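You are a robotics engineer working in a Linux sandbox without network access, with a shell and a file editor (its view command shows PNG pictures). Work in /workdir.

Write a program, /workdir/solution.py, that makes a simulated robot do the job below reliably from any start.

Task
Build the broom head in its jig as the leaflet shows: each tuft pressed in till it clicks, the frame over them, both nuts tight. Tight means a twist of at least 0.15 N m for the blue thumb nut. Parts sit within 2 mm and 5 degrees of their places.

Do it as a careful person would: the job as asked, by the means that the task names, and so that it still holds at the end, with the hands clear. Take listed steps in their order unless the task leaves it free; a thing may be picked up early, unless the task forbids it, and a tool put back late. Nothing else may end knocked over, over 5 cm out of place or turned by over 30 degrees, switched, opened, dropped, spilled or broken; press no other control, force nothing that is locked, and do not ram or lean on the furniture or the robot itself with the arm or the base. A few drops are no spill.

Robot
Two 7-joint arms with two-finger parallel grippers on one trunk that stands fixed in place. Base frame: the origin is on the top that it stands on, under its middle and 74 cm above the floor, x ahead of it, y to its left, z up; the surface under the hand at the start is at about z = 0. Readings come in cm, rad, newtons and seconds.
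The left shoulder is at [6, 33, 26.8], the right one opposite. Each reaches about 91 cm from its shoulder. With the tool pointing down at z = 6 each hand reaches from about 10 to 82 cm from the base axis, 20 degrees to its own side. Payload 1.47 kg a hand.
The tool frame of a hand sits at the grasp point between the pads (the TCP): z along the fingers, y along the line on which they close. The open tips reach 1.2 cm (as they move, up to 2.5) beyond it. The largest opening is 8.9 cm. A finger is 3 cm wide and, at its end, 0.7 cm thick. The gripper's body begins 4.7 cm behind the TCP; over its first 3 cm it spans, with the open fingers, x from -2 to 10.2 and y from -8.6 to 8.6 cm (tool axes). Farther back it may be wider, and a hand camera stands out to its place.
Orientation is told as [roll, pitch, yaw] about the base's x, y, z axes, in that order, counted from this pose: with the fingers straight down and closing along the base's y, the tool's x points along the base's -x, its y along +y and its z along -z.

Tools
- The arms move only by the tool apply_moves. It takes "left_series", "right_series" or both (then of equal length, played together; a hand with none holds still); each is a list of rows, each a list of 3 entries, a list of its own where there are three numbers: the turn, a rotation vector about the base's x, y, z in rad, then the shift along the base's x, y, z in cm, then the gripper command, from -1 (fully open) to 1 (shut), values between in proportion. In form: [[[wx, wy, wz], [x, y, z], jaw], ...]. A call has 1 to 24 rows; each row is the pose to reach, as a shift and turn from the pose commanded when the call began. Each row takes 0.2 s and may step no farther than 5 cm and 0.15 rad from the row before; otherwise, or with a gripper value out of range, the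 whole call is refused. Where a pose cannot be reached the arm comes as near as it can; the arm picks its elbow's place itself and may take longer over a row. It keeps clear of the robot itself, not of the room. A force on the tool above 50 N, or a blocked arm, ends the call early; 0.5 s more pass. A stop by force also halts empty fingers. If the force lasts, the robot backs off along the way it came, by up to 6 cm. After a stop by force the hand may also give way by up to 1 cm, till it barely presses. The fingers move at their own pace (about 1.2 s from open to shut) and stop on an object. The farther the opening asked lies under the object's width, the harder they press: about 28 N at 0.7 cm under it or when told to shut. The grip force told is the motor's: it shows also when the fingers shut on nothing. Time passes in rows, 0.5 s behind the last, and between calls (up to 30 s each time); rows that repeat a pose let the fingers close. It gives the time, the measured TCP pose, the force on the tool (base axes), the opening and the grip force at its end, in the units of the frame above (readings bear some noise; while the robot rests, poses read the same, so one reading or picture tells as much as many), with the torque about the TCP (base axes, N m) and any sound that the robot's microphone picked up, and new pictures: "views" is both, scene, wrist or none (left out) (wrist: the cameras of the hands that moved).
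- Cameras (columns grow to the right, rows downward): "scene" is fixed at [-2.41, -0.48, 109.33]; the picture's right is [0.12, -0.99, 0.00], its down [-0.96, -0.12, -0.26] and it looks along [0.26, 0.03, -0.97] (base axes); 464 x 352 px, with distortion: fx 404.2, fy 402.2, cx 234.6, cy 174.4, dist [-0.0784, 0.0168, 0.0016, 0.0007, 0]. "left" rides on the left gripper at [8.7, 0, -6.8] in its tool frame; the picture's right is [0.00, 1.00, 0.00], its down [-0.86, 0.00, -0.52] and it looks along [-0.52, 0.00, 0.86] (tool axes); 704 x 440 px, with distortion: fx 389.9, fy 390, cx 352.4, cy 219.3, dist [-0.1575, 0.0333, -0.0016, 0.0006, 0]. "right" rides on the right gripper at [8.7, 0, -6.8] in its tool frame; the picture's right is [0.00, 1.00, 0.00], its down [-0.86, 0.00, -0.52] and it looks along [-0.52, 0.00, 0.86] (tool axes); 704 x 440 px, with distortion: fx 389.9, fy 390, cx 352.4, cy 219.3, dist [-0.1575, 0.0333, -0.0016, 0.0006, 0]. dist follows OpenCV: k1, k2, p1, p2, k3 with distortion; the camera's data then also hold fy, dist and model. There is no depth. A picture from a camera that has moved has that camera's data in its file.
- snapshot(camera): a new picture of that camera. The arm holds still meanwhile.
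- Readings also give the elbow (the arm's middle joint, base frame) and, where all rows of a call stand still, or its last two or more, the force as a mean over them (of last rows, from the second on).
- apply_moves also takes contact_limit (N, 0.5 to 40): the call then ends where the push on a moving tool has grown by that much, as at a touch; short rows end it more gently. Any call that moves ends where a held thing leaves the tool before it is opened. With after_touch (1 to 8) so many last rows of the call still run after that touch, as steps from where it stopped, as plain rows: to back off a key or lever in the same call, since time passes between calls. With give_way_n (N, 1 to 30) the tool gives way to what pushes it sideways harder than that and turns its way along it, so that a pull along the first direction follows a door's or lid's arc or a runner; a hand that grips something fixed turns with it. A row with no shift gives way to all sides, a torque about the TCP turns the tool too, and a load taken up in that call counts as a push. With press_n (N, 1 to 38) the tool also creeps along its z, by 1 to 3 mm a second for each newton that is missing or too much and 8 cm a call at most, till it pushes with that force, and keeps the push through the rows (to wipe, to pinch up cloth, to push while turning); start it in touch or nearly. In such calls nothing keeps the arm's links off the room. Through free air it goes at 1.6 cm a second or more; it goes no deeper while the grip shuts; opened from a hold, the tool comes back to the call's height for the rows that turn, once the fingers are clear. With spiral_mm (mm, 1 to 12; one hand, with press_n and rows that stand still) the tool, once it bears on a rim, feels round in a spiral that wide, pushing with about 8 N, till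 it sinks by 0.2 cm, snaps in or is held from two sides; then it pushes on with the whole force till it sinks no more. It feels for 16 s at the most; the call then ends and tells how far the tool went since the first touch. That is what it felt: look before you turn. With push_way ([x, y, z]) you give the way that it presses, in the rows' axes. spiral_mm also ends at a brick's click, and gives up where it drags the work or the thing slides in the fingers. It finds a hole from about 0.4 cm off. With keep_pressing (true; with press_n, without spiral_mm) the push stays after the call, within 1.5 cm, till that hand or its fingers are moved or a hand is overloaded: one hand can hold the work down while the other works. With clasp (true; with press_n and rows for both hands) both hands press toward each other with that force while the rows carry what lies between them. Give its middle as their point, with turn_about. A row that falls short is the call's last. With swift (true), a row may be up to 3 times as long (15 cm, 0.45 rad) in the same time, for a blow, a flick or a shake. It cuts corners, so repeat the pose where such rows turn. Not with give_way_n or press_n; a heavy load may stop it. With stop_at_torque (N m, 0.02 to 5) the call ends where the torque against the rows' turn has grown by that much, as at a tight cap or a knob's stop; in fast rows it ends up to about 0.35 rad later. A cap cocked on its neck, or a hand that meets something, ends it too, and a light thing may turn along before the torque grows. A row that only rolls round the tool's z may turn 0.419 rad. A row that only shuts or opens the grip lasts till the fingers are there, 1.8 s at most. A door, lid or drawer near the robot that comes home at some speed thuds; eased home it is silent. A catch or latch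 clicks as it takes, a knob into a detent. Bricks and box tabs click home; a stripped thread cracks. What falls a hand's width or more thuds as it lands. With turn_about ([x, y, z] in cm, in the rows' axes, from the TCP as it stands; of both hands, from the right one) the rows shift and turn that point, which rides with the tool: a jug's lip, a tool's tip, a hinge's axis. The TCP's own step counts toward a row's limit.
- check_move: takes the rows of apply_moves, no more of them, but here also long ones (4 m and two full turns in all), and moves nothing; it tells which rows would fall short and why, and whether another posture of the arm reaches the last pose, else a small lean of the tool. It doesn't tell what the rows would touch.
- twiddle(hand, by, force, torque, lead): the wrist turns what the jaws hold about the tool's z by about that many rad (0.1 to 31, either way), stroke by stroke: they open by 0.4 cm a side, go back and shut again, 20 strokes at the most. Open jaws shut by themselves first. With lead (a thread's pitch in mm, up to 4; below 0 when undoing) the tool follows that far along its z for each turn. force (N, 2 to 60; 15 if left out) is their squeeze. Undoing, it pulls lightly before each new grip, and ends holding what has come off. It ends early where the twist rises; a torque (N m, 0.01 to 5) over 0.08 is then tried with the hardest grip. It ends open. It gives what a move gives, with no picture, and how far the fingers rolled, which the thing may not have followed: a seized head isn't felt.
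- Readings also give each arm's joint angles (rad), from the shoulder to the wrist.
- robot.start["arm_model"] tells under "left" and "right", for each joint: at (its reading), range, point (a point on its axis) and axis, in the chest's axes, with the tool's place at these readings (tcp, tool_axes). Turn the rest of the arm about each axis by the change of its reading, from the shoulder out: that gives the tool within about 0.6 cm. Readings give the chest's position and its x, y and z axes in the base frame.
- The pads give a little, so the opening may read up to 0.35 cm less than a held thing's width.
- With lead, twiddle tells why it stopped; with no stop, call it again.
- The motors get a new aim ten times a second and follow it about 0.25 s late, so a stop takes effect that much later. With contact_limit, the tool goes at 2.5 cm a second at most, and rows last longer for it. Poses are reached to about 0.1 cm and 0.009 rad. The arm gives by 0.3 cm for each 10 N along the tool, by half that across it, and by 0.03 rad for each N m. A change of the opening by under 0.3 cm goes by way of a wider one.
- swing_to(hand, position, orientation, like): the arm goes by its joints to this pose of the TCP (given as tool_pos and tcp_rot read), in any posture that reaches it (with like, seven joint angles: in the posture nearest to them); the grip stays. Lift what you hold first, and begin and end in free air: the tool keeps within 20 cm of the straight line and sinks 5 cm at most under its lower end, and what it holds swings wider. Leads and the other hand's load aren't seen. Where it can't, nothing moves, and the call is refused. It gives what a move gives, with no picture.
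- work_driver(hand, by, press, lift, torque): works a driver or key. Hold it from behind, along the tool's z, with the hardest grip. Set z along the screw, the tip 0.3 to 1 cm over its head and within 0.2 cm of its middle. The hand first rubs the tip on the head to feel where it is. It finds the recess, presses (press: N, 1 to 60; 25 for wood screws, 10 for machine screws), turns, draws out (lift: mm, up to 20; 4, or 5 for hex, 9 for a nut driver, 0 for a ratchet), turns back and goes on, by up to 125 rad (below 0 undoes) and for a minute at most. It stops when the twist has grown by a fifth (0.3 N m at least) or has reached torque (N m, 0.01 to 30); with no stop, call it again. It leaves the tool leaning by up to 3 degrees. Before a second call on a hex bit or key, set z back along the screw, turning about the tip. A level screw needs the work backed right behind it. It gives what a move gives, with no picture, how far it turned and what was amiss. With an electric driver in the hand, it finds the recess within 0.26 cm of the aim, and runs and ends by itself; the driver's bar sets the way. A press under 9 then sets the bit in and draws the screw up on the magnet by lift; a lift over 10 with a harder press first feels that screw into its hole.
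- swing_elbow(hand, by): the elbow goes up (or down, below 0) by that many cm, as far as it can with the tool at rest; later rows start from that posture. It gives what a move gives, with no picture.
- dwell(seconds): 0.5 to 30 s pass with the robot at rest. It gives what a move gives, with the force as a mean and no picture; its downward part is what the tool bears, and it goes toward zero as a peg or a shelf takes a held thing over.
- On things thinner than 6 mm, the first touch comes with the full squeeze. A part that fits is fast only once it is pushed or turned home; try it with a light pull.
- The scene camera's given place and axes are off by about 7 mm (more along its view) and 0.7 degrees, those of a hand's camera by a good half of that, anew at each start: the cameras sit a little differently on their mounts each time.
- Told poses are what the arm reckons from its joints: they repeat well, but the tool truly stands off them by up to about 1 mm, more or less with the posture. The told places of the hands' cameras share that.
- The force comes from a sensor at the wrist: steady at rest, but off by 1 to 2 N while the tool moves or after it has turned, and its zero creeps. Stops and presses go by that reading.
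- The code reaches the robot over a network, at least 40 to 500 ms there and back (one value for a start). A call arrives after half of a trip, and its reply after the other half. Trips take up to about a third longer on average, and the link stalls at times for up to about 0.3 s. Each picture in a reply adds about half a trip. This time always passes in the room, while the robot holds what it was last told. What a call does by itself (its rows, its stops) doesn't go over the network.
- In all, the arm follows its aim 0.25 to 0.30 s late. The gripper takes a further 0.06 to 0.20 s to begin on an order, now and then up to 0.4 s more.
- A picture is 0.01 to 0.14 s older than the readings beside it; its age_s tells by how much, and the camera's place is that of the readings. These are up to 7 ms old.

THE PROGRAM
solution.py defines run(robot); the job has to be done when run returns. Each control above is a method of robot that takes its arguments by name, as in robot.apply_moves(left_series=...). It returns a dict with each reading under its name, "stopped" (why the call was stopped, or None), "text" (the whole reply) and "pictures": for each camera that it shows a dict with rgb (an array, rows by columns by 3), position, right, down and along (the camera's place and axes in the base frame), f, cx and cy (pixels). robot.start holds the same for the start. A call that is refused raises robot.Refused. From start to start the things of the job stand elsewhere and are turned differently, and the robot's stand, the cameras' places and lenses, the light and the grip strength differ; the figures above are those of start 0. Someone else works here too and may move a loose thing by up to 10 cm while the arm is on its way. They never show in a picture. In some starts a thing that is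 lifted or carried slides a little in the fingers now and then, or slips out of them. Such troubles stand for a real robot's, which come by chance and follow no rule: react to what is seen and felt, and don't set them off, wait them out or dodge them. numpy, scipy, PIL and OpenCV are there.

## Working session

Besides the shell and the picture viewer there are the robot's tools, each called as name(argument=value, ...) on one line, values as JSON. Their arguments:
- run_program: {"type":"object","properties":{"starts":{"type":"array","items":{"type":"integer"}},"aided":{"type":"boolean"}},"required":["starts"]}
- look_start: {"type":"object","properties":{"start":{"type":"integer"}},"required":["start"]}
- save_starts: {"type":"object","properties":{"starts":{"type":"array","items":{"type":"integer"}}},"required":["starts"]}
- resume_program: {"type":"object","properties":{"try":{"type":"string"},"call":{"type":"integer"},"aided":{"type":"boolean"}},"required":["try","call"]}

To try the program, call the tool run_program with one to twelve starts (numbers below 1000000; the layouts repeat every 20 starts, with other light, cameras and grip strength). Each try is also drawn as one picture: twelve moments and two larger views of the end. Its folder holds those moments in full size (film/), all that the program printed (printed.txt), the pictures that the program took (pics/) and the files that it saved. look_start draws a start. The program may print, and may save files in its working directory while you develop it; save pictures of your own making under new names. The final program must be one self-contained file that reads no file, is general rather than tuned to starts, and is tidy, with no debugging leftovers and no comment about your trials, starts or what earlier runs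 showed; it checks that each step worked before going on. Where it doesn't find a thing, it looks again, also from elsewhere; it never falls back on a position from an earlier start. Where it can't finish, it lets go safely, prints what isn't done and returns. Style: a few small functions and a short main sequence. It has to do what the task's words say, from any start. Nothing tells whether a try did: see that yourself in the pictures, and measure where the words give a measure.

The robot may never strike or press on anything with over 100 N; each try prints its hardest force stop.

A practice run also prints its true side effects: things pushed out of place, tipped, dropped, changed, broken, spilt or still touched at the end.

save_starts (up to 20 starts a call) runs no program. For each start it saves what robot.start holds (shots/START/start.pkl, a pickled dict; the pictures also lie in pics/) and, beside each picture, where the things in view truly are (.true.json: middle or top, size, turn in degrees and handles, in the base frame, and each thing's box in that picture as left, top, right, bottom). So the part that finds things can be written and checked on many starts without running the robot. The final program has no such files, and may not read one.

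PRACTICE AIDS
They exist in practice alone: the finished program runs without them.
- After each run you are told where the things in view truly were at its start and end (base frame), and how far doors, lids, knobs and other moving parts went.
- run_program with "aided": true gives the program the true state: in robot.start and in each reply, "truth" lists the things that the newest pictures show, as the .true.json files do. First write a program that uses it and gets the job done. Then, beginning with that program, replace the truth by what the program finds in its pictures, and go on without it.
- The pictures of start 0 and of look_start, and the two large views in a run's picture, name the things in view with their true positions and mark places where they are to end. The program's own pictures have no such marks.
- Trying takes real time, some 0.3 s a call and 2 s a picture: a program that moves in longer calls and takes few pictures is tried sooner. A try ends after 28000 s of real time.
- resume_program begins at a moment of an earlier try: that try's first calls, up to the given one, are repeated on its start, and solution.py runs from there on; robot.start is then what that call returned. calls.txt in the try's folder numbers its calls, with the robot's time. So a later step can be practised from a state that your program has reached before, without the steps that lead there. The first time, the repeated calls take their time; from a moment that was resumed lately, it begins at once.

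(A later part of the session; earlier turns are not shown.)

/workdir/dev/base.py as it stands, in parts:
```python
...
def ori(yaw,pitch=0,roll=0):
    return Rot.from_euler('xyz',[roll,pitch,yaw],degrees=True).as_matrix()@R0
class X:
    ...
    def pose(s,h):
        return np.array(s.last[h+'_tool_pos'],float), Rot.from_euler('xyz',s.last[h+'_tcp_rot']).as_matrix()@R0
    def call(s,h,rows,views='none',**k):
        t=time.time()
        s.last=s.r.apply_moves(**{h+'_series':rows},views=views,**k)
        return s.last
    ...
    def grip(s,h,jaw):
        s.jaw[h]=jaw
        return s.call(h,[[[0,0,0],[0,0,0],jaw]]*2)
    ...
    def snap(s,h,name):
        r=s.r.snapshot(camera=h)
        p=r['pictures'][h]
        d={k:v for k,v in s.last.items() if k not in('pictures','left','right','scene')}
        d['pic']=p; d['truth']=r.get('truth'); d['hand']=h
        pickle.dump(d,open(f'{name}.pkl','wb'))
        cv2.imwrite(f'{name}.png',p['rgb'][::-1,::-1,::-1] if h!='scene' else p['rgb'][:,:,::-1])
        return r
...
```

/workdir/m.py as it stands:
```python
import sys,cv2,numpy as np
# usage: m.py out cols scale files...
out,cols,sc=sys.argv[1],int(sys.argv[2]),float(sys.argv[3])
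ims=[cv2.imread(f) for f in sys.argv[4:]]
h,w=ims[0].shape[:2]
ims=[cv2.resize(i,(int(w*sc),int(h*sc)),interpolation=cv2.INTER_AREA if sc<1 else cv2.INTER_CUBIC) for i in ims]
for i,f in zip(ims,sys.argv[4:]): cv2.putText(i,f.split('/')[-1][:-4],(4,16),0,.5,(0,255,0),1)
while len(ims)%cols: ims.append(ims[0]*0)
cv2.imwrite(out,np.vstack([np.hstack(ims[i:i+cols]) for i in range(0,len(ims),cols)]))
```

run_program(starts=[0], aided=true)

```text
start 0: the program ran to its end; ended at 57 s after 42 calls; force stops 0; side effects: none; picture: runs/004_start0/film.png
truly, at the start (base frame, cm): white clamp frame middle [30.0, 5.0, 3.4], turned -90.0 degrees; black bristle tuft middle [35.4, 35.3, 5.2], turned 90.0 degrees; black bristle tuft middle [33.7, 48.2, 4.3], turned 87.0 degrees; black bristle tuft middle [47.2, 26.4, 5.2], turned -54.0 degrees; black bristle tuft middle [48.4, 31.8, 5.2], turned 124.0 degrees; yellow bristle tuft middle [52.8, -24.7, 4.3], turned 98.0 degrees; yellow bristle tuft middle [19.1, -28.9, 4.3], turned 97.0 degrees; yellow bristle tuft middle [33.7, -38.0, 4.3], turned -116.0 degrees; yellow bristle tuft middle [23.3, -22.0, 4.3], turned -117.0 degrees; blue thumb nut middle [43.6, 22.9, 1.2], turned -178.0 degrees; blue thumb nut middle [50.7, -17.7, 1.0], turned -61.0 degrees; red broom block middle [39.5, 5.0, 6.7], turned -90.0 degrees; broom head leaflet middle [62.3, 12.6, 13.3], turned -90.0 degrees; black tuft board middle [38.8, 34.3, 1.0], turned -91.0 degrees; broom jig middle [35.5, 5.0, 3.4], turned -90.0 degrees; yellow tuft board middle [37.5, -25.5, 1.0], turned -90.0 degrees
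truly, at the end (base frame, cm): white clamp frame middle [30.0, 5.0, 3.4], turned -90.0 degrees; black bristle tuft middle [35.4, 35.3, 5.2], turned 90.0 degrees; black bristle tuft middle [33.7, 48.2, 4.3], turned 87.0 degrees; black bristle tuft middle [47.2, 26.4, 5.2], turned -54.0 degrees; black bristle tuft middle [48.4, 31.8, 5.2], turned 124.0 degrees; yellow bristle tuft middle [52.8, -24.7, 4.3], turned 98.0 degrees; yellow bristle tuft middle [19.1, -28.9, 4.3], turned 97.0 degrees; yellow bristle tuft middle [39.6, 1.2, 11.2], turned -90.0 degrees; yellow bristle tuft middle [23.3, -22.0, 4.3], turned -117.0 degrees; blue thumb nut middle [43.6, 22.9, 1.2], turned -178.0 degrees; blue thumb nut middle [50.7, -17.7, 1.0], turned -61.0 degrees; red broom block middle [39.6, 5.1, 6.7], turned -90.0 degrees; broom jig middle [35.5, 5.0, 3.4], turned -90.0 degrees; broom head leaflet middle [62.3, 12.6, 13.3], turned -90.0 degrees; yellow tuft board middle [37.5, -25.5, 1.0], turned -90.0 degrees; black tuft board middle [38.8, 34.3, 1.0], turned -91.0 degrees
er_force=27.3 None {}
7 t 29.1 tool_pos=[39.55, 1.09, 14.59] tcp_rot=[-0.002, 0.002, -1.567] force=[2.1, 0.6, 1.5] ft_torque=[-0.09, 0.34, 0.0] grip_width=2.48 finger_force=27.0 None {}
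8 t 30.4 tool_pos=[39.58, 1.09, 14.4] tcp_rot=[-0.002, 0.002, -1.567] force=[2.0, 0.6, 1.4] ft_torque=[-0.09, 0.32, 0.01] grip_width=2.48 finger_force=26.5 None {}
9 t 31.8 tool_pos=[39.57, 1.09, 14.2] tcp_rot=[-0.002, 0.002, -1.567] force=[2.0, 0.6, 1.6] ft_torque=[-0.07, 0.33, 0.01] grip_width=2.48 finger_force=26.5 None {}
10 t 33.2 tool_pos=[39.59, 1.09, 14.03] tcp_rot=[-0.002, 0.002, -1.567] force=[2.2, 0.7, 2.8] ft_torque=[-0.09, 0.34, 0.01] grip_width=2.48 finger_force=27.0 None {}
11 t 34.5 tool_pos=[39.55, 1.08, 13.93] tcp_rot=[0.0, 0.0, -1.565] force=[1.3, 0.2, 4.2] ft_torque=[-0.15, 0.29, 0.0] grip_width=2.48 finger_force=27.5 None {'heard': 'snap'}
12 t 35.9 tool_pos=[39.57, 1.1, 13.92] tcp_rot=[0.0, 0.0, -1.565] force=[0.5, -0.6, 7.7] ft_torque=[-0.23, 0.35, 0.0] grip_width=2.48 finger_force=26.8 None {}
13 t 37.3 tool_pos=[39.63, 1.16, 13.94] tcp_rot=[0.0, 0.0, -1.565] force=[-0.4, -1.7, 11.1] ft_torque=[-0.23, 0.38, 0.0] grip_width=2.48 finger_force=26.6 None {}
14 t 38.7 tool_pos=[39.64, 1.17, 13.94] tcp_rot=[0.0, 0.0, -1.565] force=[-0.5, -1.3, 14.2] ft_torque=[-0.31, 0.43, 0.0] grip_width=2.48 finger_force=27.0 None {}
15 t 40.0 tool_pos=[39.65, 1.18, 13.93] tcp_rot=[0.0, 0.002, -1.565] force=[-1.9, -2.8, 17.8] ft_torque=[-0.3, 0.46, 0.01] grip_width=2.48 finger_force=27.2 None {}
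16 t 41.4 tool_pos=[39.66, 1.21, 13.92] tcp_rot=[0.003, 0.005, -1.566] force=[-3.5, -4.4, 21.3] ft_torque=[-0.26, 0.46, 0.03] grip_width=2.48 finger_force=27.1 None {}
17 t 42.8 tool_pos=[39.67, 1.24, 13.89] tcp_rot=[0.007, 0.009, -1.566] force=[-5.4, -6.6, 25.1] ft_torque=[-0.16, 0.4, 0.02] grip_width=2.48 finger_force=27.3 None {}
18 t 44.1 tool_pos=[39.67, 1.26, 13.79] tcp_rot=[0.009, 0.012, -1.565] force=[-4.6, -6.4, 26.3] ft_torque=[-0.07, 0.35, 0.06] grip_width=2.48 finger_force=26.9 None {}
19 t 45.5 tool_pos=[39.66, 1.32, 13.57] tcp_rot=[0.008, 0.014, -1.565] force=[-4.5, -5.1, 26.2] ft_torque=[-0.05, 0.33, 0.03] grip_width=2.45 finger_force=26.4 None {}
 t 46.9 tool_pos=[39.65, 1.32, 13.57] tcp_rot=[0.008, 0.014, -1.565] force=[1.0, 0.4, 12.7] ft_torque=[0.06, 0.21, 0.03] grip_width=2.45 finger_force=27.1 None {}
 t 49.0 tool_pos=[39.63, 1.29, 13.58] tcp_rot=[0.008, 0.014, -1.565] force=[1.9, 0.6, 1.6] ft_torque=[-0.1, 0.32, 0.01] grip_width=5.0 finger_force=0.0 None {}
```

```bash
cd /workdir/runs/004_start0; head -9 printed.txt | cut -c1-200; python3 ../../m.py ../../v/a.png 2 1 c0.png c2.png c3.png c4.png c6.png c7.png
```

```text
 t 3.7 tool_pos=[33.68, -38.03, 19.95] tcp_rot=[-0.002, 0.0, -2.025] force=[2.6, 1.2, 1.5] ft_torque=[-0.15, 0.4, 0.0] grip_width=5.0 finger_force=0.1 None {}
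 t 4.9 tool_pos=[33.7, -38.04, 12.14] tcp_rot=[0.0, 0.002, -2.025] force=[2.3, 0.9, 2.0] ft_torque=[-0.14, 0.38, 0.01] grip_width=5.0 finger_force=0.1 None {}
 t 6.0 tool_pos=[33.7, -37.98, 7.57] tcp_rot=[0.0, 0.004, -2.025] force=[2.3, 0.8, 2.0] ft_torque=[-0.12, 0.37, 0.02] grip_width=5.0 finger_force=0.1 None {}
grip t 8.2 tool_pos=[33.7, -37.98, 7.52] tcp_rot=[0.005, -0.002, -2.025] force=[2.4, 0.9, 2.3] ft_torque=[-0.13, 0.38, 0.01] grip_width=2.45 finger_force=27.6 None {}
 t 10.2 tool_pos=[33.61, -37.9, 21.5] tcp_rot=[0.005, -0.002, -2.025] force=[2.3, 0.7, 1.9] ft_torque=[-0.1, 0.37, 0.01] grip_width=2.45 finger_force=27.6 None {}
 t 14.0 tool_pos=[39.5, 1.02, 16.21] tcp_rot=[-0.002, -0.007, -1.576] force=[2.1, 0.6, 1.3] ft_torque=[-0.09, 0.37, 0.01] grip_width=2.48 finger_force=26.8 None {}
 t 15.0 tool_pos=[39.59, 1.09, 16.18] tcp_rot=[-0.002, 0.002, -1.567] force=[2.0, 0.7, 1.4] ft_torque=[-0.09, 0.32, 0.01] grip_width=2.48 finger_force=27.7 None {}
c3 t 17.8 tool_pos=[23.91, 24.01, 30.72] tcp_rot=[-0.075, -0.71, -0.654] force=[0.0, -1.0, -0.1] ft_torque=[0.11, 0.01, 0.07] grip_width=8.89 finger_force=0.1 None {}
0 t 19.5 tool_pos=[39.58, 1.11, 15.98] tcp_rot=[-0.002, 0.002, -1.567] force=[1.9, 0.6, 1.6] ft_torque=[-0.09, 0.32, 0.01] grip_width=2.48 finger_force=26.8 None {}
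```

View /workdir/v/a.png

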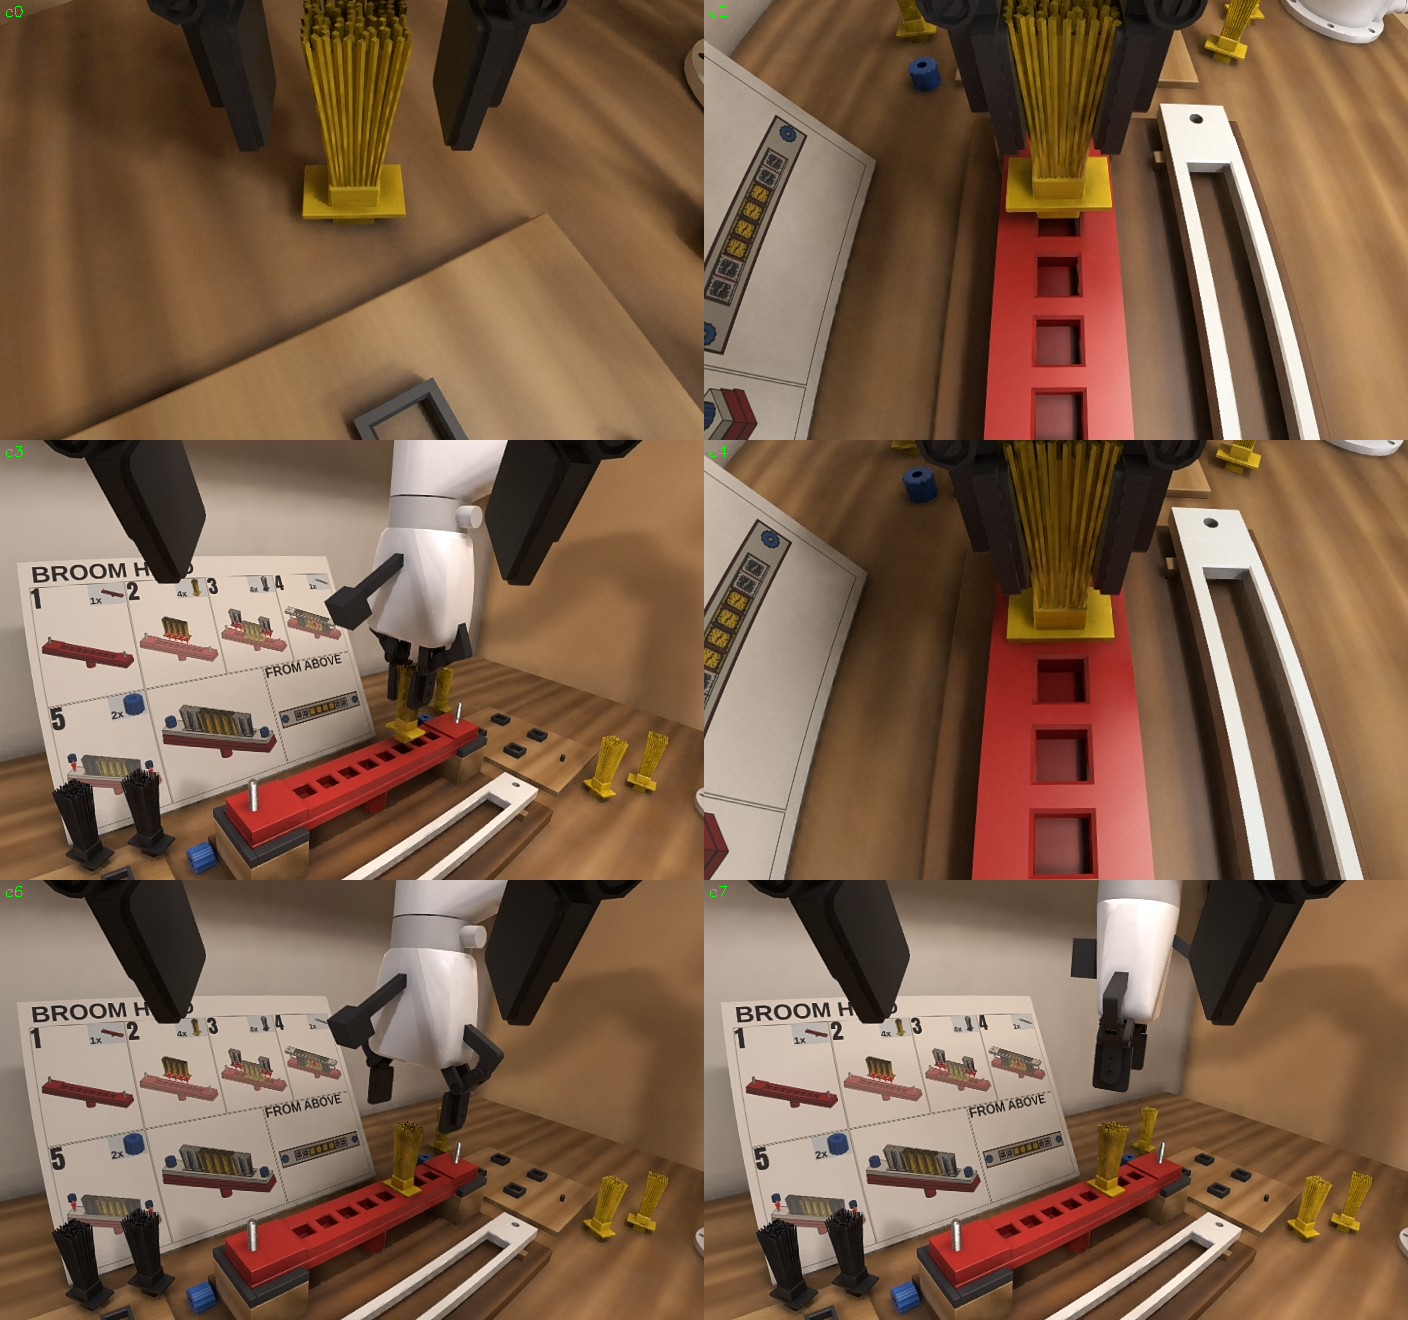

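```bash
cd /workdir; cat >> dev/base.py <<'E'
def J(w): return float(np.clip(1-2*w/8.9,-1,1))
SIDE={'left':1,'right':-1}
T0=time.time()
class Y(X):
    def show(s,h,tag=''):
        L=s.last
        print(tag,'w%.0f'%(time.time()-T0),'t',L['time'],*[f"{L[h+'_'+k]}" for k in('tool_pos','tcp_rot','force','ft_torque','grip_width','finger_force')],L['stopped'] or '',{k:v for k,v in L.items() if not k.startswith(('left','right','chest','scene')) and k not in('time','text','pictures','truth','stopped','arm_model')} or '',flush=True)
    def unwrap(s,h,p,yaw):
        az=np.degrees(np.arctan2(p[1]-33*SIDE[h],p[0]-6))
        return az+SIDE[h]*((SIDE[h]*(yaw-az))%360)
    def path(s,h,pts,jaw=None,**k):
        if jaw is not None: s.jaw[h]=jaw
        p0,Rc=s.pose(h); e=np.degrees(s.last[h+'_tcp_rot'])
        q=np.r_[p0,s.unwrap(h,p0,e[2]),e[1],e[0]]; L=[]
        for pt in pts:
            t=np.array(list(pt)+[0]*(6-len(pt)),float); t[3]=s.unwrap(h,t,t[3])
            n=int(max(1,np.ceil(np.linalg.norm(t[:3]-q[:3])/4.5),np.ceil(np.linalg.norm(t[3:]-q[3:])/8.2)))
            L+=[q+(t-q)*i/n for i in range(1,n+1)]; q=t
        for i in range(0,len(L),24):
            rows=[[list(Rot.from_matrix(ori(*v[3:])@Rc.T).as_rotvec()),list(v[:3]-p0),s.jaw[h]] for v in L[i:i+24]]
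            s.call(h,rows,**k)
            if s.last['stopped']: print('STOP',s.last['stopped']); break
            v=L[i:i+24][-1]; p0,Rc=v[:3],ori(*v[3:])
E
cat > dev/e3.py <<'E'
def run(robot):
    x=Y(robot); T=robot.start['truth']
    B=np.array([t for t in T if 'block' in t['name']][0]['centre'])
    x.path('left',[[30,42,35,90]]); x.show('left','park')
    for h,name,offs in(('right','yellow b',[-3.9,-1.3,1.3,3.9]),('left','black b',[9.1,6.5,-6.5,-9.1])):
        sd=SIDE[h]
        for t,o in zip([t for t in T if name in t['name']],offs):
            c=t['centre']; top=t['foot_top_z'][1]
            az=np.degrees(np.arctan2(c[1]-33*sd,c[0]-6))
            yaw=min([t['yaw'],t['yaw']+180],key=lambda y:abs((sd*(y-az))%360-105))
            x.path(h,[[*x.pose(h)[0][:2],24,90*sd],[c[0],c[1],22,yaw],[c[0],c[1],top+4,yaw]],jaw=J(5))
            x.path(h,[[c[0],c[1],top-.5,yaw]]); x.show(h,'at')
            x.grip(h,1); x.show(h,'grip')
            x.path(h,[[c[0],c[1],26,yaw],[B[0],B[1]+o,26,90*sd]]); x.show(h,'over')
            x.path(h,[[B[0],B[1]+o,24.5,90*sd]]); x.show(h,'over')
            x.path(h,[[B[0],B[1]+o,16.6,90*sd]],contact_limit=5); x.show(h,'near')
            x.snap(h,f't{o}')
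            x.path(h,[[B[0],B[1]+o,16.3,90*sd],[B[0],B[1]+o,14.6,90*sd]],contact_limit=12); x.show(h,'in')
            x.grip(h,J(4)); x.show(h,'open')
        x.path(h,[[*x.pose(h)[0][:2],24,90*sd],[30,42*sd,35,90*sd]]); x.show(h,'park')
E
cat dev/base.py dev/e3.py > solution.py
```

```text
(no output)
```

run_program(starts=[1,16], aided=true)

```text
start 1: the program ran to its end; ended at 164 s after 75 calls; force stops 0; side effects: none; picture: runs/005_start1/film.png
truly, at the start (base frame, cm): white clamp frame middle [30.0, 5.0, 3.4], turned -90.0 degrees; black bristle tuft middle [33.8, 37.9, 5.2], turned 23.0 degrees; black bristle tuft middle [21.7, 24.8, 4.3], turned 124.0 degrees; black bristle tuft middle [43.5, 48.2, 4.3], turned 126.0 degrees; black bristle tuft middle [21.7, 40.7, 4.3], turned -100.0 degrees; yellow bristle tuft middle [52.2, -18.9, 4.3], turned -137.0 degrees; yellow bristle tuft middle [29.1, -39.1, 4.3], turned -105.0 degrees; yellow bristle tuft middle [52.7, -27.8, 4.3], turned 55.0 degrees; yellow bristle tuft middle [43.9, -26.5, 5.2], turned -81.0 degrees; blue thumb nut middle [43.3, 28.1, 1.9], turned 134.0 degrees; blue thumb nut middle [21.7, -1.4, 1.0], turned -158.0 degrees; red broom block middle [39.5, 5.0, 6.7], turned -90.0 degrees; yellow tuft board middle [37.5, -25.5, 1.0], turned -90.0 degrees; broom jig middle [35.5, 5.0, 3.4], turned -90.0 degrees; broom head leaflet middle [62.6, 10.3, 13.3], turned -96.0 degrees; black tuft board middle [37.5, 35.5, 1.0], turned -90.0 degrees
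truly, at the end (base frame, cm): white clamp frame middle [30.0, 5.0, 3.4], turned -90.0 degrees; black bristle tuft middle [39.5, 14.0, 11.2], turned -90.0 degrees; black bristle tuft middle [39.5, 11.5, 11.3], turned 90.0 degrees; black bristle tuft middle [39.5, -1.6, 11.3], turned 92.0 degrees; black bristle tuft middle [39.5, -4.2, 11.2], turned -90.0 degrees; yellow bristle tuft middle [39.5, 1.0, 11.2], turned -91.0 degrees; yellow bristle tuft middle [39.4, 3.6, 11.3], turned -89.0 degrees; yellow bristle tuft middle [39.5, 6.2, 11.2], turned 90.0 degrees; yellow bristle tuft middle [39.5, 8.8, 11.2], turned -90.0 degrees; blue thumb nut middle [43.3, 28.1, 1.9], turned 134.0 degrees; blue thumb nut middle [21.7, -1.4, 1.0], turned -158.0 degrees; black tuft board middle [37.5, 35.5, 1.0], turned -90.0 degrees; yellow tuft board middle [37.5, -25.5, 1.0], turned -90.0 degrees; orange t-shirt middle [41.1, 67.9, 3.5], its own corners (two of the hem, then the upper outer ends) [[38.3, 64.5, 0.6], [39.4, 70.3, 0.5], [37.9, 76.5, 0.5], [44.8, 63.1, 0.5]], the middle of its top edge [42.7, 73.5, 2.6], 20% lying open; blue washing tub middle [40.0, 68.0, 3.5], turned -90.0 degrees
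 [43.48, 48.15, 8.1] [0.006, 0.003, 2.205] [-0.3, 0.1, -0.4] [-0.04, -0.03, -0.01] 2.44 21.0  
over w200 t 130.4 [39.44, -1.48, 26.02] [-0.007, 0.0, 1.571] [0.2, 0.6, -0.6] [-0.1, 0.03, -0.01] 2.44 21.3  
over w201 t 131.3 [39.51, -1.53, 24.51] [0.004, 0.0, 1.569] [-0.2, 0.2, -0.1] [-0.03, -0.02, 0.0] 2.44 21.6  
STOP stopped in row 2 (left hand): the force on the tool changed by as much as was asked; the commanded pose now lies on the row's line, as far along as the tool got
near w207 t 135.1 [39.52, -1.48, 17.74] [0.005, -0.002, 1.571] [-0.1, -0.1, -0.1] [0.1, 0.05, 0.0] 2.44 21.1 stopped in row 2 (left hand): the force on the tool changed by as much as was asked; the commanded pose now lies on the row's line, as far along as the tool got {'stopped in row 2 (left hand)': "the force on the tool changed by as much as was asked; the commanded pose now lies on the row's line, as far along as the tool got"}
STOP stopped in row 1 (left hand): the force on the tool changed by as much as was asked; the commanded pose now lies on the row's line, as far along as the tool got
in w212 t 136.7 [39.53, -1.51, 17.71] [0.0, 0.0, 1.573] [-0.6, 0.8, 0.1] [-0.01, -0.05, 0.01] 2.44 20.9 stopped in row 1 (left hand): the force on the tool changed by as much as was asked; the commanded pose now lies on the row's line, as far along as the tool got {'stopped in row 1 (left hand)': "the force on the tool changed by as much as was asked; the commanded pose now lies on the row's line, as far along as the tool got"}
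open w214 t 138.3 [39.53, -1.51, 17.7] [0.0, 0.002, 1.573] [-0.5, 0.0, 0.1] [0.0, -0.07, 0.0] 3.99 0.1  
at w220 t 143.2 [21.74, 40.76, 8.15] [0.0, 0.0, 1.4] [-0.5, 0.0, 0.5] [-0.01, -0.06, 0.0] 5.0 0.1  
grip w223 t 145.1 [21.75, 40.76, 8.15] [-0.003, -0.002, 1.4] [0.1, 0.0, 0.6] [-0.01, 0.01, 0.0] 2.44 20.4  
over w228 t 149.8 [39.49, -4.08, 26.08] [0.003, 0.0, 1.569] [-0.2, -0.3, 0.2] [0.03, -0.03, 0.0] 2.44 21.0  
over w229 t 151.6 [39.54, -4.2, 24.44] [0.002, 0.003, 1.569] [-0.4, -0.5, 0.4] [0.07, -0.06, 0.0] 2.44 20.5  
near w236 t 155.4 [39.52, -4.09, 16.49] [-0.005, -0.004, 1.571] [-0.1, 0.3, -0.4] [-0.05, -0.02, 0.0] 2.44 21.4  
in w241 t 157.4 [39.47, -4.14, 15.05] [0.0, 0.002, 1.569] [-1.4, 2.0, 7.4] [0.1, 0.06, 0.0] 2.44 21.0  {'heard': 'snap'}
open w244 t 159.4 [39.46, -4.14, 15.06] [0.0, 0.002, 1.569] [0.0, 0.5, 0.1] [-0.07, 0.01, -0.01] 3.99 0.0  
park w249 t 163.5 [30.05, 42.05, 34.67] [0.002, -0.002, 1.578] [0.4, 0.2, 0.1] [-0.03, 0.05, 0.0] 3.99 0.1

start 16: the program ran to its end; ended at 161 s after 75 calls; force stops 0; side effects: none; picture: runs/005_start16/film.png
truly, at the start (base frame, cm): white clamp frame middle [30.0, 5.0, 3.4], turned -90.0 degrees; black bristle tuft middle [20.6, 23.2, 4.3], turned 53.0 degrees; black bristle tuft middle [45.3, 24.9, 4.3], turned -113.0 degrees; black bristle tuft middle [22.3, 40.2, 4.3], turned 40.0 degrees; black bristle tuft middle [39.9, 46.3, 4.3], turned 111.0 degrees; yellow bristle tuft middle [22.3, -22.0, 4.3], turned -77.0 degrees; yellow bristle tuft middle [32.9, -19.9, 5.2], turned 9.0 degrees; yellow bristle tuft middle [51.3, -24.5, 4.3], turned -145.0 degrees; yellow bristle tuft middle [41.5, -15.3, 4.3], turned -47.0 degrees; blue thumb nut middle [21.6, 29.3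, 1.0], turned -45.0 degrees; blue thumb nut middle [42.5, -37.7, 1.0], turned 9.0 degrees; red broom block middle [39.5, 5.0, 6.7], turned -90.0 degrees; broom jig middle [35.5, 5.0, 3.4], turned -90.0 degrees; broom head leaflet middle [61.0, 2.1, 13.3], turned -89.0 degrees; black tuft board middle [37.5, 35.5, 1.0], turned -90.0 degrees; yellow tuft board middle [37.5, -25.5, 1.0], turned -90.0 degrees
truly, at the end (base frame, cm): white clamp frame middle [30.0, 5.0, 3.4], turned -90.0 degrees; black bristle tuft middle [39.5, 14.1, 11.2], turned 90.0 degrees; black bristle tuft middle [39.5, 11.5, 11.3], turned -90.0 degrees; black bristle tuft middle [39.5, -1.5, 11.2], turned 90.0 degrees; black bristle tuft middle [39.4, -4.1, 11.3], turned 90.0 degrees; yellow bristle tuft middle [39.5, 1.1, 11.2], turned -90.0 degrees; yellow bristle tuft middle [39.5, 3.7, 11.3], turned -90.0 degrees; yellow bristle tuft middle [39.5, 6.3, 11.2], turned -90.0 degrees; yellow bristle tuft middle [39.5, 8.9, 11.2], turned -91.0 degrees; blue thumb nut middle [21.6, 29.3, 1.0], turned -45.0 degrees; blue thumb nut middle [42.5, -37.7, 1.0], turned 9.0 degrees; black tuft board middle [37.5, 35.5, 1.0], turned -90.0 degrees; yellow tuft board middle [37.5, -25.5, 1.0], turned -90.0 degrees; orange t-shirt middle [41.1, 67.9, 3.5], its own corners (two of the hem, then the upper outer ends) [[38.3, 64.5, 0.6], [39.4, 70.3, 0.5], [37.9, 76.5, 0.5], [44.8, 63.1, 0.5]], the middle of its top edge [42.7, 73.5, 2.6], 20% lying open; blue washing tub middle [40.0, 68.0, 3.5], turned -90.0 degrees
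 commanded pose now lies on the row's line, as far along as the tool got
in w209 t 134.3 [39.52, -1.54, 15.82] [-0.005, 0.0, 1.569] [0.6, -2.5, -0.4] [-0.05, 0.02, 0.04] 2.44 20.7 stopped in row 2 (left hand): the force on the tool changed by as much as was asked; the commanded pose now lies on the row's line, as far along as the tool got {'stopped in row 2 (left hand)': "the force on the tool changed by as much as was asked; the commanded pose now lies on the row's line, as far along as the tool got"}
open w211 t 135.8 [39.51, -1.51, 15.87] [-0.007, 0.002, 1.569] [0.9, -3.0, -0.8] [-0.02, -0.01, 0.05] 3.96 0.1  
at w220 t 140.9 [39.93, 46.29, 8.06] [0.004, -0.002, 1.937] [0.6, 0.1, 0.0] [-0.02, 0.07, -0.01] 5.0 0.1  
grip w222 t 142.7 [39.92, 46.3, 8.08] [0.002, -0.002, 1.937] [0.1, 0.1, 0.1] [-0.03, 0.02, -0.01] 2.44 21.2  
over w227 t 147.4 [39.58, -3.97, 25.98] [0.002, 0.007, 1.571] [0.0, 0.1, -0.4] [-0.01, 0.0, -0.01] 2.44 20.5  
over w231 t 149.1 [39.47, -4.19, 24.48] [-0.004, -0.004, 1.571] [0.0, 0.0, -0.3] [0.0, 0.0, 0.0] 2.44 21.0  
STOP stopped in row 2 (left hand): the force on the tool changed by as much as was asked; the commanded pose now lies on the row's line, as far along as the tool got
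near w236 t 152.9 [39.44, -4.12, 17.68] [-0.004, -0.004, 1.571] [-0.5, 0.2, 0.7] [0.01, 0.04, -0.01] 2.44 21.0 stopped in row 2 (left hand): the force on the tool changed by as much as was asked; the commanded pose now lies on the row's line, as far along as the tool got {'heard': 'snap', 'stopped in row 2 (left hand)': "the force on the tool changed by as much as was asked; the commanded pose now lies on the row's line, as far along as the tool got"}
STOP stopped in row 2 (left hand): the force on the tool changed by as much as was asked; the commanded pose now lies on the row's line, as far along as the tool got
in w243 t 155.2 [39.59, -4.16, 15.88] [0.004, -0.002, 1.572] [0.0, -0.5, -0.1] [-0.01, -0.04, 0.01] 2.44 20.8 stopped in row 2 (left hand): the force on the tool changed by as much as was asked; the commanded pose now lies on the row's line, as far along as the tool got {'stopped in row 2 (left hand)': "the force on the tool changed by as much as was asked; the commanded pose now lies on the row's line, as far along as the tool got"}
open w246 t 156.7 [39.59, -4.16, 15.97] [0.004, -0.002, 1.57] [0.0, 0.0, 0.1] [0.0, -0.01, 0.0] 4.0 0.0  
park w250 t 160.8 [30.0, 41.95, 34.94] [-0.002, 0.007, 1.569] [-0.1, 0.3, -0.2] [-0.03, -0.02, 0.0] 4.0 0.0
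```

```bash
cd /workdir; ls -l --time-style=full-iso runs/*/printed.txt runs/*/solution.py; cut -c1-250 runs/005*/printed.txt | grep -v -e ^over -e ^at -e ^open
```

```text
-rw-r--r-- 1 agent agent  3110 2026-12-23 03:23:00.611903018 +0000 runs/003_start0/printed.txt
-rw-r--r-- 1 agent agent  3448 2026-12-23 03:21:51.222513341 +0000 runs/003_start0/solution.py
-rw-r--r-- 1 agent agent  4929 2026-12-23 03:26:31.858660290 +0000 runs/004_start0/printed.txt
-rw-r--r-- 1 agent agent  3275 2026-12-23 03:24:44.395102820 +0000 runs/004_start0/solution.py
-rw-r--r-- 1 agent agent 10408 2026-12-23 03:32:52.835876422 +0000 runs/005_start1/printed.txt
-rw-r--r-- 1 agent agent  4983 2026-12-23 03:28:42.868151151 +0000 runs/005_start1/solution.py
-rw-r--r-- 1 agent agent 11903 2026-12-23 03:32:54.684817514 +0000 runs/005_start16/printed.txt
-rw-r--r-- 1 agent agent  4983 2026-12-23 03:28:43.668857075 +0000 runs/005_start16/solution.py
park w3 t 2.9 [29.94, 42.08, 34.95] [-0.002, 0.006, 1.572] [0.5, -0.8, -0.8] [0.14, 0.11, 0.0] 8.88 0.1  
grip w15 t 10.3 [52.21, -18.91, 8.14] [0.005, -0.002, -2.393] [0.1, -0.2, 0.2] [0.05, 0.03, 0.0] 2.44 21.1  
STOP stopped in row 2 (right hand): the force on the tool changed by as much as was asked; the commanded pose now lies on the row's line, as far along as the tool got
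near w30 t 17.5 [39.49, 1.07, 18.5] [-0.004, 0.0, -1.564] [-0.6, -0.3, 0.7] [-0.09, 0.05, 0.01] 2.48 21.3 stopped in row 2 (right hand): the force on the tool changed by as much as was asked; the commanded pose now lies on the row's line, as far alon
STOP stopped in row 1 (right hand): the force on the tool changed by as much as was asked; the commanded pose now lies on the row's line, as far along as the tool got
in w34 t 19.2 [39.59, 1.18, 18.45] [-0.005, -0.002, -1.564] [0.1, -0.1, 0.1] [0.02, 0.02, 0.0] 2.48 20.9 stopped in row 1 (right hand): the force on the tool changed by as much as was asked; the commanded pose now lies on the row's line, as far along
grip w49 t 29.1 [29.18, -39.06, 8.09] [0.007, -0.002, -1.833] [-0.1, -0.2, 0.4] [0.02, -0.04, 0.0] 2.44 20.8  
STOP stopped in row 2 (right hand): the force on the tool changed by as much as was asked; the commanded pose now lies on the row's line, as far along as the tool got
near w65 t 37.4 [39.55, 3.66, 17.71] [0.0, -0.002, -1.573] [-0.1, -0.6, 0.5] [0.0, 0.05, -0.01] 2.44 21.3 stopped in row 2 (right hand): the force on the tool changed by as much as was asked; the commanded pose now lies on the row's line, as far alon
STOP stopped in row 1 (right hand): the force on the tool changed by as much as was asked; the commanded pose now lies on the row's line, as far along as the tool got
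in w70 t 39.2 [39.56, 3.68, 17.69] [0.0, -0.002, -1.573] [-0.9, -0.4, 0.3] [-0.04, 0.02, -0.01] 2.44 21.2 stopped in row 1 (right hand): the force on the tool changed by as much as was asked; the commanded pose now lies on the row's line, as far alon
grip w81 t 46.9 [52.75, -27.8, 8.15] [0.003, 0.0, -2.182] [0.1, 0.0, 0.1] [0.0, 0.02, 0.0] 2.44 20.8  
near w97 t 55.0 [39.44, 6.34, 16.59] [0.002, -0.002, -1.569] [0.1, 0.2, -0.3] [-0.03, 0.01, 0.0] 2.44 20.9  
in w102 t 57.0 [39.51, 6.26, 14.73] [0.001, 0.005, -1.578] [0.8, 1.7, 1.7] [-0.11, -0.21, 0.0] 2.44 20.7  {'heard': 'snap'}
grip w110 t 64.5 [43.92, -26.37, 9.01] [0.002, -0.005, -1.41] [0.1, 0.1, 0.4] [-0.01, 0.01, 0.0] 2.44 21.2  
near w123 t 74.1 [39.59, 8.85, 16.56] [0.002, 0.002, -1.58] [-0.3, 0.9, 0.3] [0.0, -0.04, -0.02] 2.44 21.1  
in w128 t 76.1 [39.51, 8.93, 14.6] [0.005, 0.0, -1.571] [0.8, 0.3, 0.0] [-0.11, -0.12, -0.02] 2.44 20.9  {'heard': 'snap'}
park w133 t 82.2 [30.01, -41.92, 35.1] [0.002, 0.005, -1.573] [-0.1, 0.2, -0.3] [-0.03, -0.02, 0.0] 3.99 0.0  
grip w141 t 89.6 [33.75, 37.82, 8.95] [0.004, 0.007, -2.74] [0.1, -0.3, -0.2] [0.05, 0.04, 0.0] 2.44 20.6  
near w152 t 98.8 [39.49, 14.08, 16.49] [-0.004, -0.002, 1.564] [0.0, 0.2, 0.0] [-0.02, 0.01, 0.0] 2.44 20.9  
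in w157 t 100.8 [39.58, 14.07, 14.95] [0.007, 0.0, 1.571] [-1.8, 0.8, 6.2] [-0.09, 0.04, -0.03] 2.44 21.0  {'heard': 'snap'}
grip w168 t 109.8 [21.7, 24.77, 8.17] [0.002, 0.0, 2.166] [-0.2, -0.1, 0.1] [0.03, -0.03, -0.01] 2.44 20.9  
STOP stopped in row 2 (left hand): the force on the tool changed by as much as was asked; the commanded pose now lies on the row's line, as far along as the tool got
near w180 t 117.1 [39.5, 11.49, 17.75] [-0.002, 0.0, 1.571] [-0.1, -0.2, 0.4] [0.05, 0.03, 0.01] 2.44 20.8 stopped in row 2 (left hand): the force on the tool changed by as much as was asked; the commanded pose now lies on the row's line, as far alon
STOP stopped in row 1 (left hand): the force on the tool changed by as much as was asked; the commanded pose now lies on the row's line, as far along as the tool got
in w184 t 118.7 [39.51, 11.47, 17.73] [-0.002, 0.0, 1.571] [-0.6, 0.3, -0.1] [0.05, 0.0, -0.02] 2.44 21.3 stopped in row 1 (left hand): the force on the tool changed by as much as was asked; the commanded pose now lies on the row's line, as far along
grip w194 t 126.5 [43.48, 48.15, 8.1] [0.006, 0.003, 2.205] [-0.3, 0.1, -0.4] [-0.04, -0.03, -0.01] 2.44 21.0  
STOP stopped in row 2 (left hand): the force on the tool changed by as much as was asked; the commanded pose now lies on the row's line, as far along as the tool got
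near w207 t 135.1 [39.52, -1.48, 17.74] [0.005, -0.002, 1.571] [-0.1, -0.1, -0.1] [0.1, 0.05, 0.0] 2.44 21.1 stopped in row 2 (left hand): the force on the tool changed by as much as was asked; the commanded pose now lies on the row's line, as far al
STOP stopped in row 1 (left hand): the force on the tool changed by as much as was asked; the commanded pose now lies on the row's line, as far along as the tool got
in w212 t 136.7 [39.53, -1.51, 17.71] [0.0, 0.0, 1.573] [-0.6, 0.8, 0.1] [-0.01, -0.05, 0.01] 2.44 20.9 stopped in row 1 (left hand): the force on the tool changed by as much as was asked; the commanded pose now lies on the row's line, as far along a
grip w223 t 145.1 [21.75, 40.76, 8.15] [-0.003, -0.002, 1.4] [0.1, 0.0, 0.6] [-0.01, 0.01, 0.0] 2.44 20.4  
near w236 t 155.4 [39.52, -4.09, 16.49] [-0.005, -0.004, 1.571] [-0.1, 0.3, -0.4] [-0.05, -0.02, 0.0] 2.44 21.4  
in w241 t 157.4 [39.47, -4.14, 15.05] [0.0, 0.002, 1.569] [-1.4, 2.0, 7.4] [0.1, 0.06, 0.0] 2.44 21.0  {'heard': 'snap'}
park w249 t 163.5 [30.05, 42.05, 34.67] [0.002, -0.002, 1.578] [0.4, 0.2, 0.1] [-0.03, 0.05, 0.0] 3.99 0.1  
park w4 t 2.9 [29.9, 42.0, 35.0] [-0.005, 0.0, 1.572] [0.2, -0.4, -0.3] [0.07, 0.0, -0.04] 8.88 0.1  
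grip w15 t 9.8 [22.35, -22.05, 8.11] [-0.002, 0.0, -1.339] [-0.4, -0.6, -1.2] [0.07, -0.05, 0.0] 2.44 21.1  
near w31 t 19.0 [39.46, 1.11, 16.57] [0.0, 0.005, -1.572] [0.2, 0.2, -0.2] [-0.02, 0.02, 0.01] 2.44 20.9  
in w36 t 20.9 [39.56, 1.1, 15.02] [0.002, -0.002, -1.572] [-1.7, -1.5, 8.1] [-0.08, 0.13, 0.03] 2.44 21.1  {'heard': 'snap'}
grip w48 t 29.5 [32.86, -19.95, 8.97] [-0.002, -0.007, 0.159] [0.4, 0.8, 2.0] [-0.13, 0.03, -0.01] 2.44 20.6  
STOP stopped in row 2 (right hand): the force on the tool changed by as much as was asked; the commanded pose now lies on the row's line, as far along as the tool got
near w66 t 39.2 [39.54, 3.73, 17.73] [-0.002, -0.002, -1.574] [-0.5, -0.5, 0.2] [-0.03, -0.03, -0.01] 2.44 21.1 stopped in row 2 (right hand): the force on the tool changed by as much as was asked; the commanded pose now lies on the row's line, as fa
STOP stopped in row 2 (right hand): the force on the tool changed by as much as was asked; the commanded pose now lies on the row's line, as far along as the tool got
in w73 t 41.6 [39.48, 3.71, 15.81] [0.0, -0.002, -1.566] [0.2, 0.7, 0.2] [-0.04, 0.04, 0.0] 2.44 21.0 stopped in row 2 (right hand): the force on the tool changed by as much as was asked; the commanded pose now lies on the row's line, as far along as
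grip w86 t 49.9 [51.34, -24.48, 8.09] [-0.002, 0.0, -2.529] [-0.3, -0.3, -0.5] [0.06, 0.0, 0.02] 2.44 21.2  
near w100 t 57.8 [39.5, 6.3, 16.58] [0.002, -0.005, -1.573] [-0.1, 0.0, 0.0] [0.01, -0.02, 0.02] 2.44 21.0  
STOP stopped in row 2 (right hand): the force on the tool changed by as much as was asked; the commanded pose now lies on the row's line, as far along as the tool got
in w104 t 59.8 [39.5, 6.37, 15.74] [-0.001, 0.004, -1.564] [0.1, 0.4, -2.0] [0.0, 0.0, -0.01] 2.44 20.6 stopped in row 2 (right hand): the force on the tool changed by as much as was asked; the commanded pose now lies on the row's line, as far along 
grip w113 t 66.8 [41.45, -15.26, 8.08] [0.002, 0.0, -0.822] [0.3, 0.2, 0.8] [-0.04, 0.05, 0.0] 2.44 20.6  
STOP stopped in row 2 (right hand): the force on the tool changed by as much as was asked; the commanded pose now lies on the row's line, as far along as the tool got
near w124 t 75.1 [39.56, 8.88, 17.75] [-0.001, 0.004, -1.567] [-0.5, 0.1, 0.4] [-0.04, -0.01, 0.0] 2.44 20.2 stopped in row 2 (right hand): the force on the tool changed by as much as was asked; the commanded pose now lies on the row's line, as far a
in w130 t 77.3 [39.52, 8.97, 14.99] [0.004, -0.002, -1.576] [-1.1, -1.6, 5.8] [-0.03, 0.02, 0.0] 2.44 20.7  {'heard': 'snap'}
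park w135 t 83.5 [29.93, -42.09, 34.54] [-0.002, 0.0, -1.567] [0.2, -0.3, -0.1] [0.04, 0.04, 0.0] 4.0 0.2  
grip w142 t 90.1 [20.58, 23.17, 8.16] [0.002, 0.0, 0.92] [0.0, 0.0, 0.0] [0.01, 0.0, -0.02] 2.44 20.6  
near w153 t 97.5 [39.47, 14.13, 16.62] [0.002, 0.0, 1.57] [0.0, -0.1, -0.2] [0.01, 0.01, 0.0] 2.44 21.0  
STOP stopped in row 2 (left hand): the force on the tool changed by as much as was asked; the commanded pose now lies on the row's line, as far along as the tool got
in w157 t 99.4 [39.57, 13.96, 15.96] [0.002, 0.002, 1.57] [0.1, -0.1, 0.0] [0.02, 0.0, -0.01] 2.44 20.4 stopped in row 2 (left hand): the force on the tool changed by as much as was asked; the commanded pose now lies on the row's line, as far along a
grip w164 t 106.0 [45.31, 24.86, 8.11] [-0.002, 0.003, 1.171] [-0.2, 0.0, 0.3] [-0.02, -0.01, 0.01] 2.44 21.1  
STOP stopped in row 2 (left hand): the force on the tool changed by as much as was asked; the commanded pose now lies on the row's line, as far along as the tool got
near w175 t 112.9 [39.5, 11.44, 17.83] [0.002, 0.002, 1.571] [-0.5, 0.1, -0.4] [0.0, -0.02, -0.01] 2.44 21.4 stopped in row 2 (left hand): the force on the tool changed by as much as was asked; the commanded pose now lies on the row's line, as far al
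STOP stopped in row 1 (left hand): the force on the tool changed by as much as was asked; the commanded pose now lies on the row's line, as far along as the tool got
in w179 t 114.5 [39.52, 11.35, 17.75] [0.003, 0.004, 1.571] [-0.7, 0.2, 1.1] [-0.02, 0.04, -0.02] 2.44 20.7 stopped in row 1 (left hand): the force on the tool changed by as much as was asked; the commanded pose now lies on the row's line, as far alo
grip w192 t 123.8 [22.29, 40.28, 8.13] [0.002, -0.002, 0.702] [0.0, 0.3, 0.5] [-0.05, 0.03, 0.02] 2.44 20.9  
STOP stopped in row 2 (left hand): the force on the tool changed by as much as was asked; the commanded pose now lies on the row's line, as far along as the tool got
near w202 t 132.0 [39.5, -1.55, 17.64] [0.005, 0.002, 1.578] [-0.1, -0.6, -0.7] [-0.01, -0.01, 0.01] 2.44 20.5 stopped in row 2 (left hand): the force on the tool changed by as much as was asked; the commanded pose now lies on the row's line, as far 
STOP stopped in row 2 (left hand): the force on the tool changed by as much as was asked; the commanded pose now lies on the row's line, as far along as the tool got
in w209 t 134.3 [39.52, -1.54, 15.82] [-0.005, 0.0, 1.569] [0.6, -2.5, -0.4] [-0.05, 0.02, 0.04] 2.44 20.7 stopped in row 2 (left hand): the force on the tool changed by as much as was asked; the commanded pose now lies on the row's line, as far alon
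grip w222 t 142.7 [39.92, 46.3, 8.08] [0.002, -0.002, 1.937] [0.1, 0.1, 0.1] [-0.03, 0.02, -0.01] 2.44 21.2  
STOP stopped in row 2 (left hand): the force on the tool changed by as much as was asked; the commanded pose now lies on the row's line, as far along as the tool got
near w236 t 152.9 [39.44, -4.12, 17.68] [-0.004, -0.004, 1.571] [-0.5, 0.2, 0.7] [0.01, 0.04, -0.01] 2.44 21.0 stopped in row 2 (left hand): the force on the tool changed by as much as was asked; the commanded pose now lies on the row's line, as far 
STOP stopped in row 2 (left hand): the force on the tool changed by as much as was asked; the commanded pose now lies on the row's line, as far along as the tool got
in w243 t 155.2 [39.59, -4.16, 15.88] [0.004, -0.002, 1.572] [0.0, -0.5, -0.1] [-0.01, -0.04, 0.01] 2.44 20.8 stopped in row 2 (left hand): the force on the tool changed by as much as was asked; the commanded pose now lies on the row's line, as far a
park w250 t 160.8 [30.0, 41.95, 34.94] [-0.002, 0.007, 1.569] [-0.1, 0.3, -0.2] [-0.03, -0.02, 0.0] 4.0 0.0  
```

```bash
cd /workdir; tail -3 runs/005_start16/calls.txt | cut -c1-200; sed -i "s/,L\['stopped'\] or '',{k:v for k,v in L.items() if not k.startswith(('left','right','chest','scene'))/,(L['stopped'] or '')[:60],{k:v for k,v in L.items() if not k.startswith(('left','right','chest','scene','stopped'))/; s/print('STOP',s.last\['stopped'\]); break/break/" dev/base.py; cat > dev/e4.py <<'E'
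def run(robot):
    x=Y(robot); B=[39.5,5]; h='right'
    x.path(h,[[39.5,5,24,-90]],jaw=1)
    for o in(-9.1,-6.5,-1.3,1.3,6.5,9.1):
        x.path(h,[[39.5,5+o,18.6,-90]])
        x.path(h,[[39.5,5+o,17.2,-90]],contact_limit=18); x.show(h,'press')
        x.path(h,[[39.5,5+o,18.8,-90]])
    x.path(h,[[30,5,19,-90]],jaw=J(6.2))
    x.path(h,[[30,5,12,-90]]); x.show(h,'a')
    x.path('left',[[22,32,25,-35,-50]]); x.snap('left','f0')
    x.path(h,[[30,5,5.3,-90]],contact_limit=6); x.show(h,'at')
    x.snap('left','f1')
    x.grip(h,1); x.show(h,'grip'); x.snap(h,'f2')
    x.path(h,[[30,5,20,-90]],contact_limit=8); x.show(h,'up')
    x.path(h,[[39.5,5,20,-90]]); x.path(h,[[39.5,5,18.8,-90]]); x.show(h,'over')
    x.snap('left','f3'); x.snap(h,'f4')
    x.path(h,[[39.5,5,10.3,-90]],contact_limit=12); x.show(h,'down')
    x.snap('left','f5'); print([t for t in x.last['truth'] if 'frame' in t['name']])
    x.grip(h,J(6)); x.show(h,'open')
    x.path(h,[[39.5,5,22,-90],[42.5,-37.7,22,-100],[42.5,-37.7,8,-100]],jaw=J(4.5))
    x.path(h,[[42.5,-37.7,2.9,-100]]); x.show(h,'nut')
    x.grip(h,1); x.show(h,'grip'); x.snap(h,'n0')
    x.path(h,[[42.5,-37.7,20,-100],[39.5,-9.2,20,-90]])
    x.path(h,[[39.5,-9.2,15,-90]]); x.show(h,'over'); x.snap(h,'n1')
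    x.path(h,[[39.5,-9.2,12,-90]],contact_limit=5); x.show(h,'on')
    x.path('left',[[22,12,20,-30,-55]]); x.snap('left','n2')
E
cat dev/base.py dev/e4.py > solution.py
```

```text
73 155.2 s apply_moves
74 156.7 s apply_moves
75 160.8 s apply_moves
```

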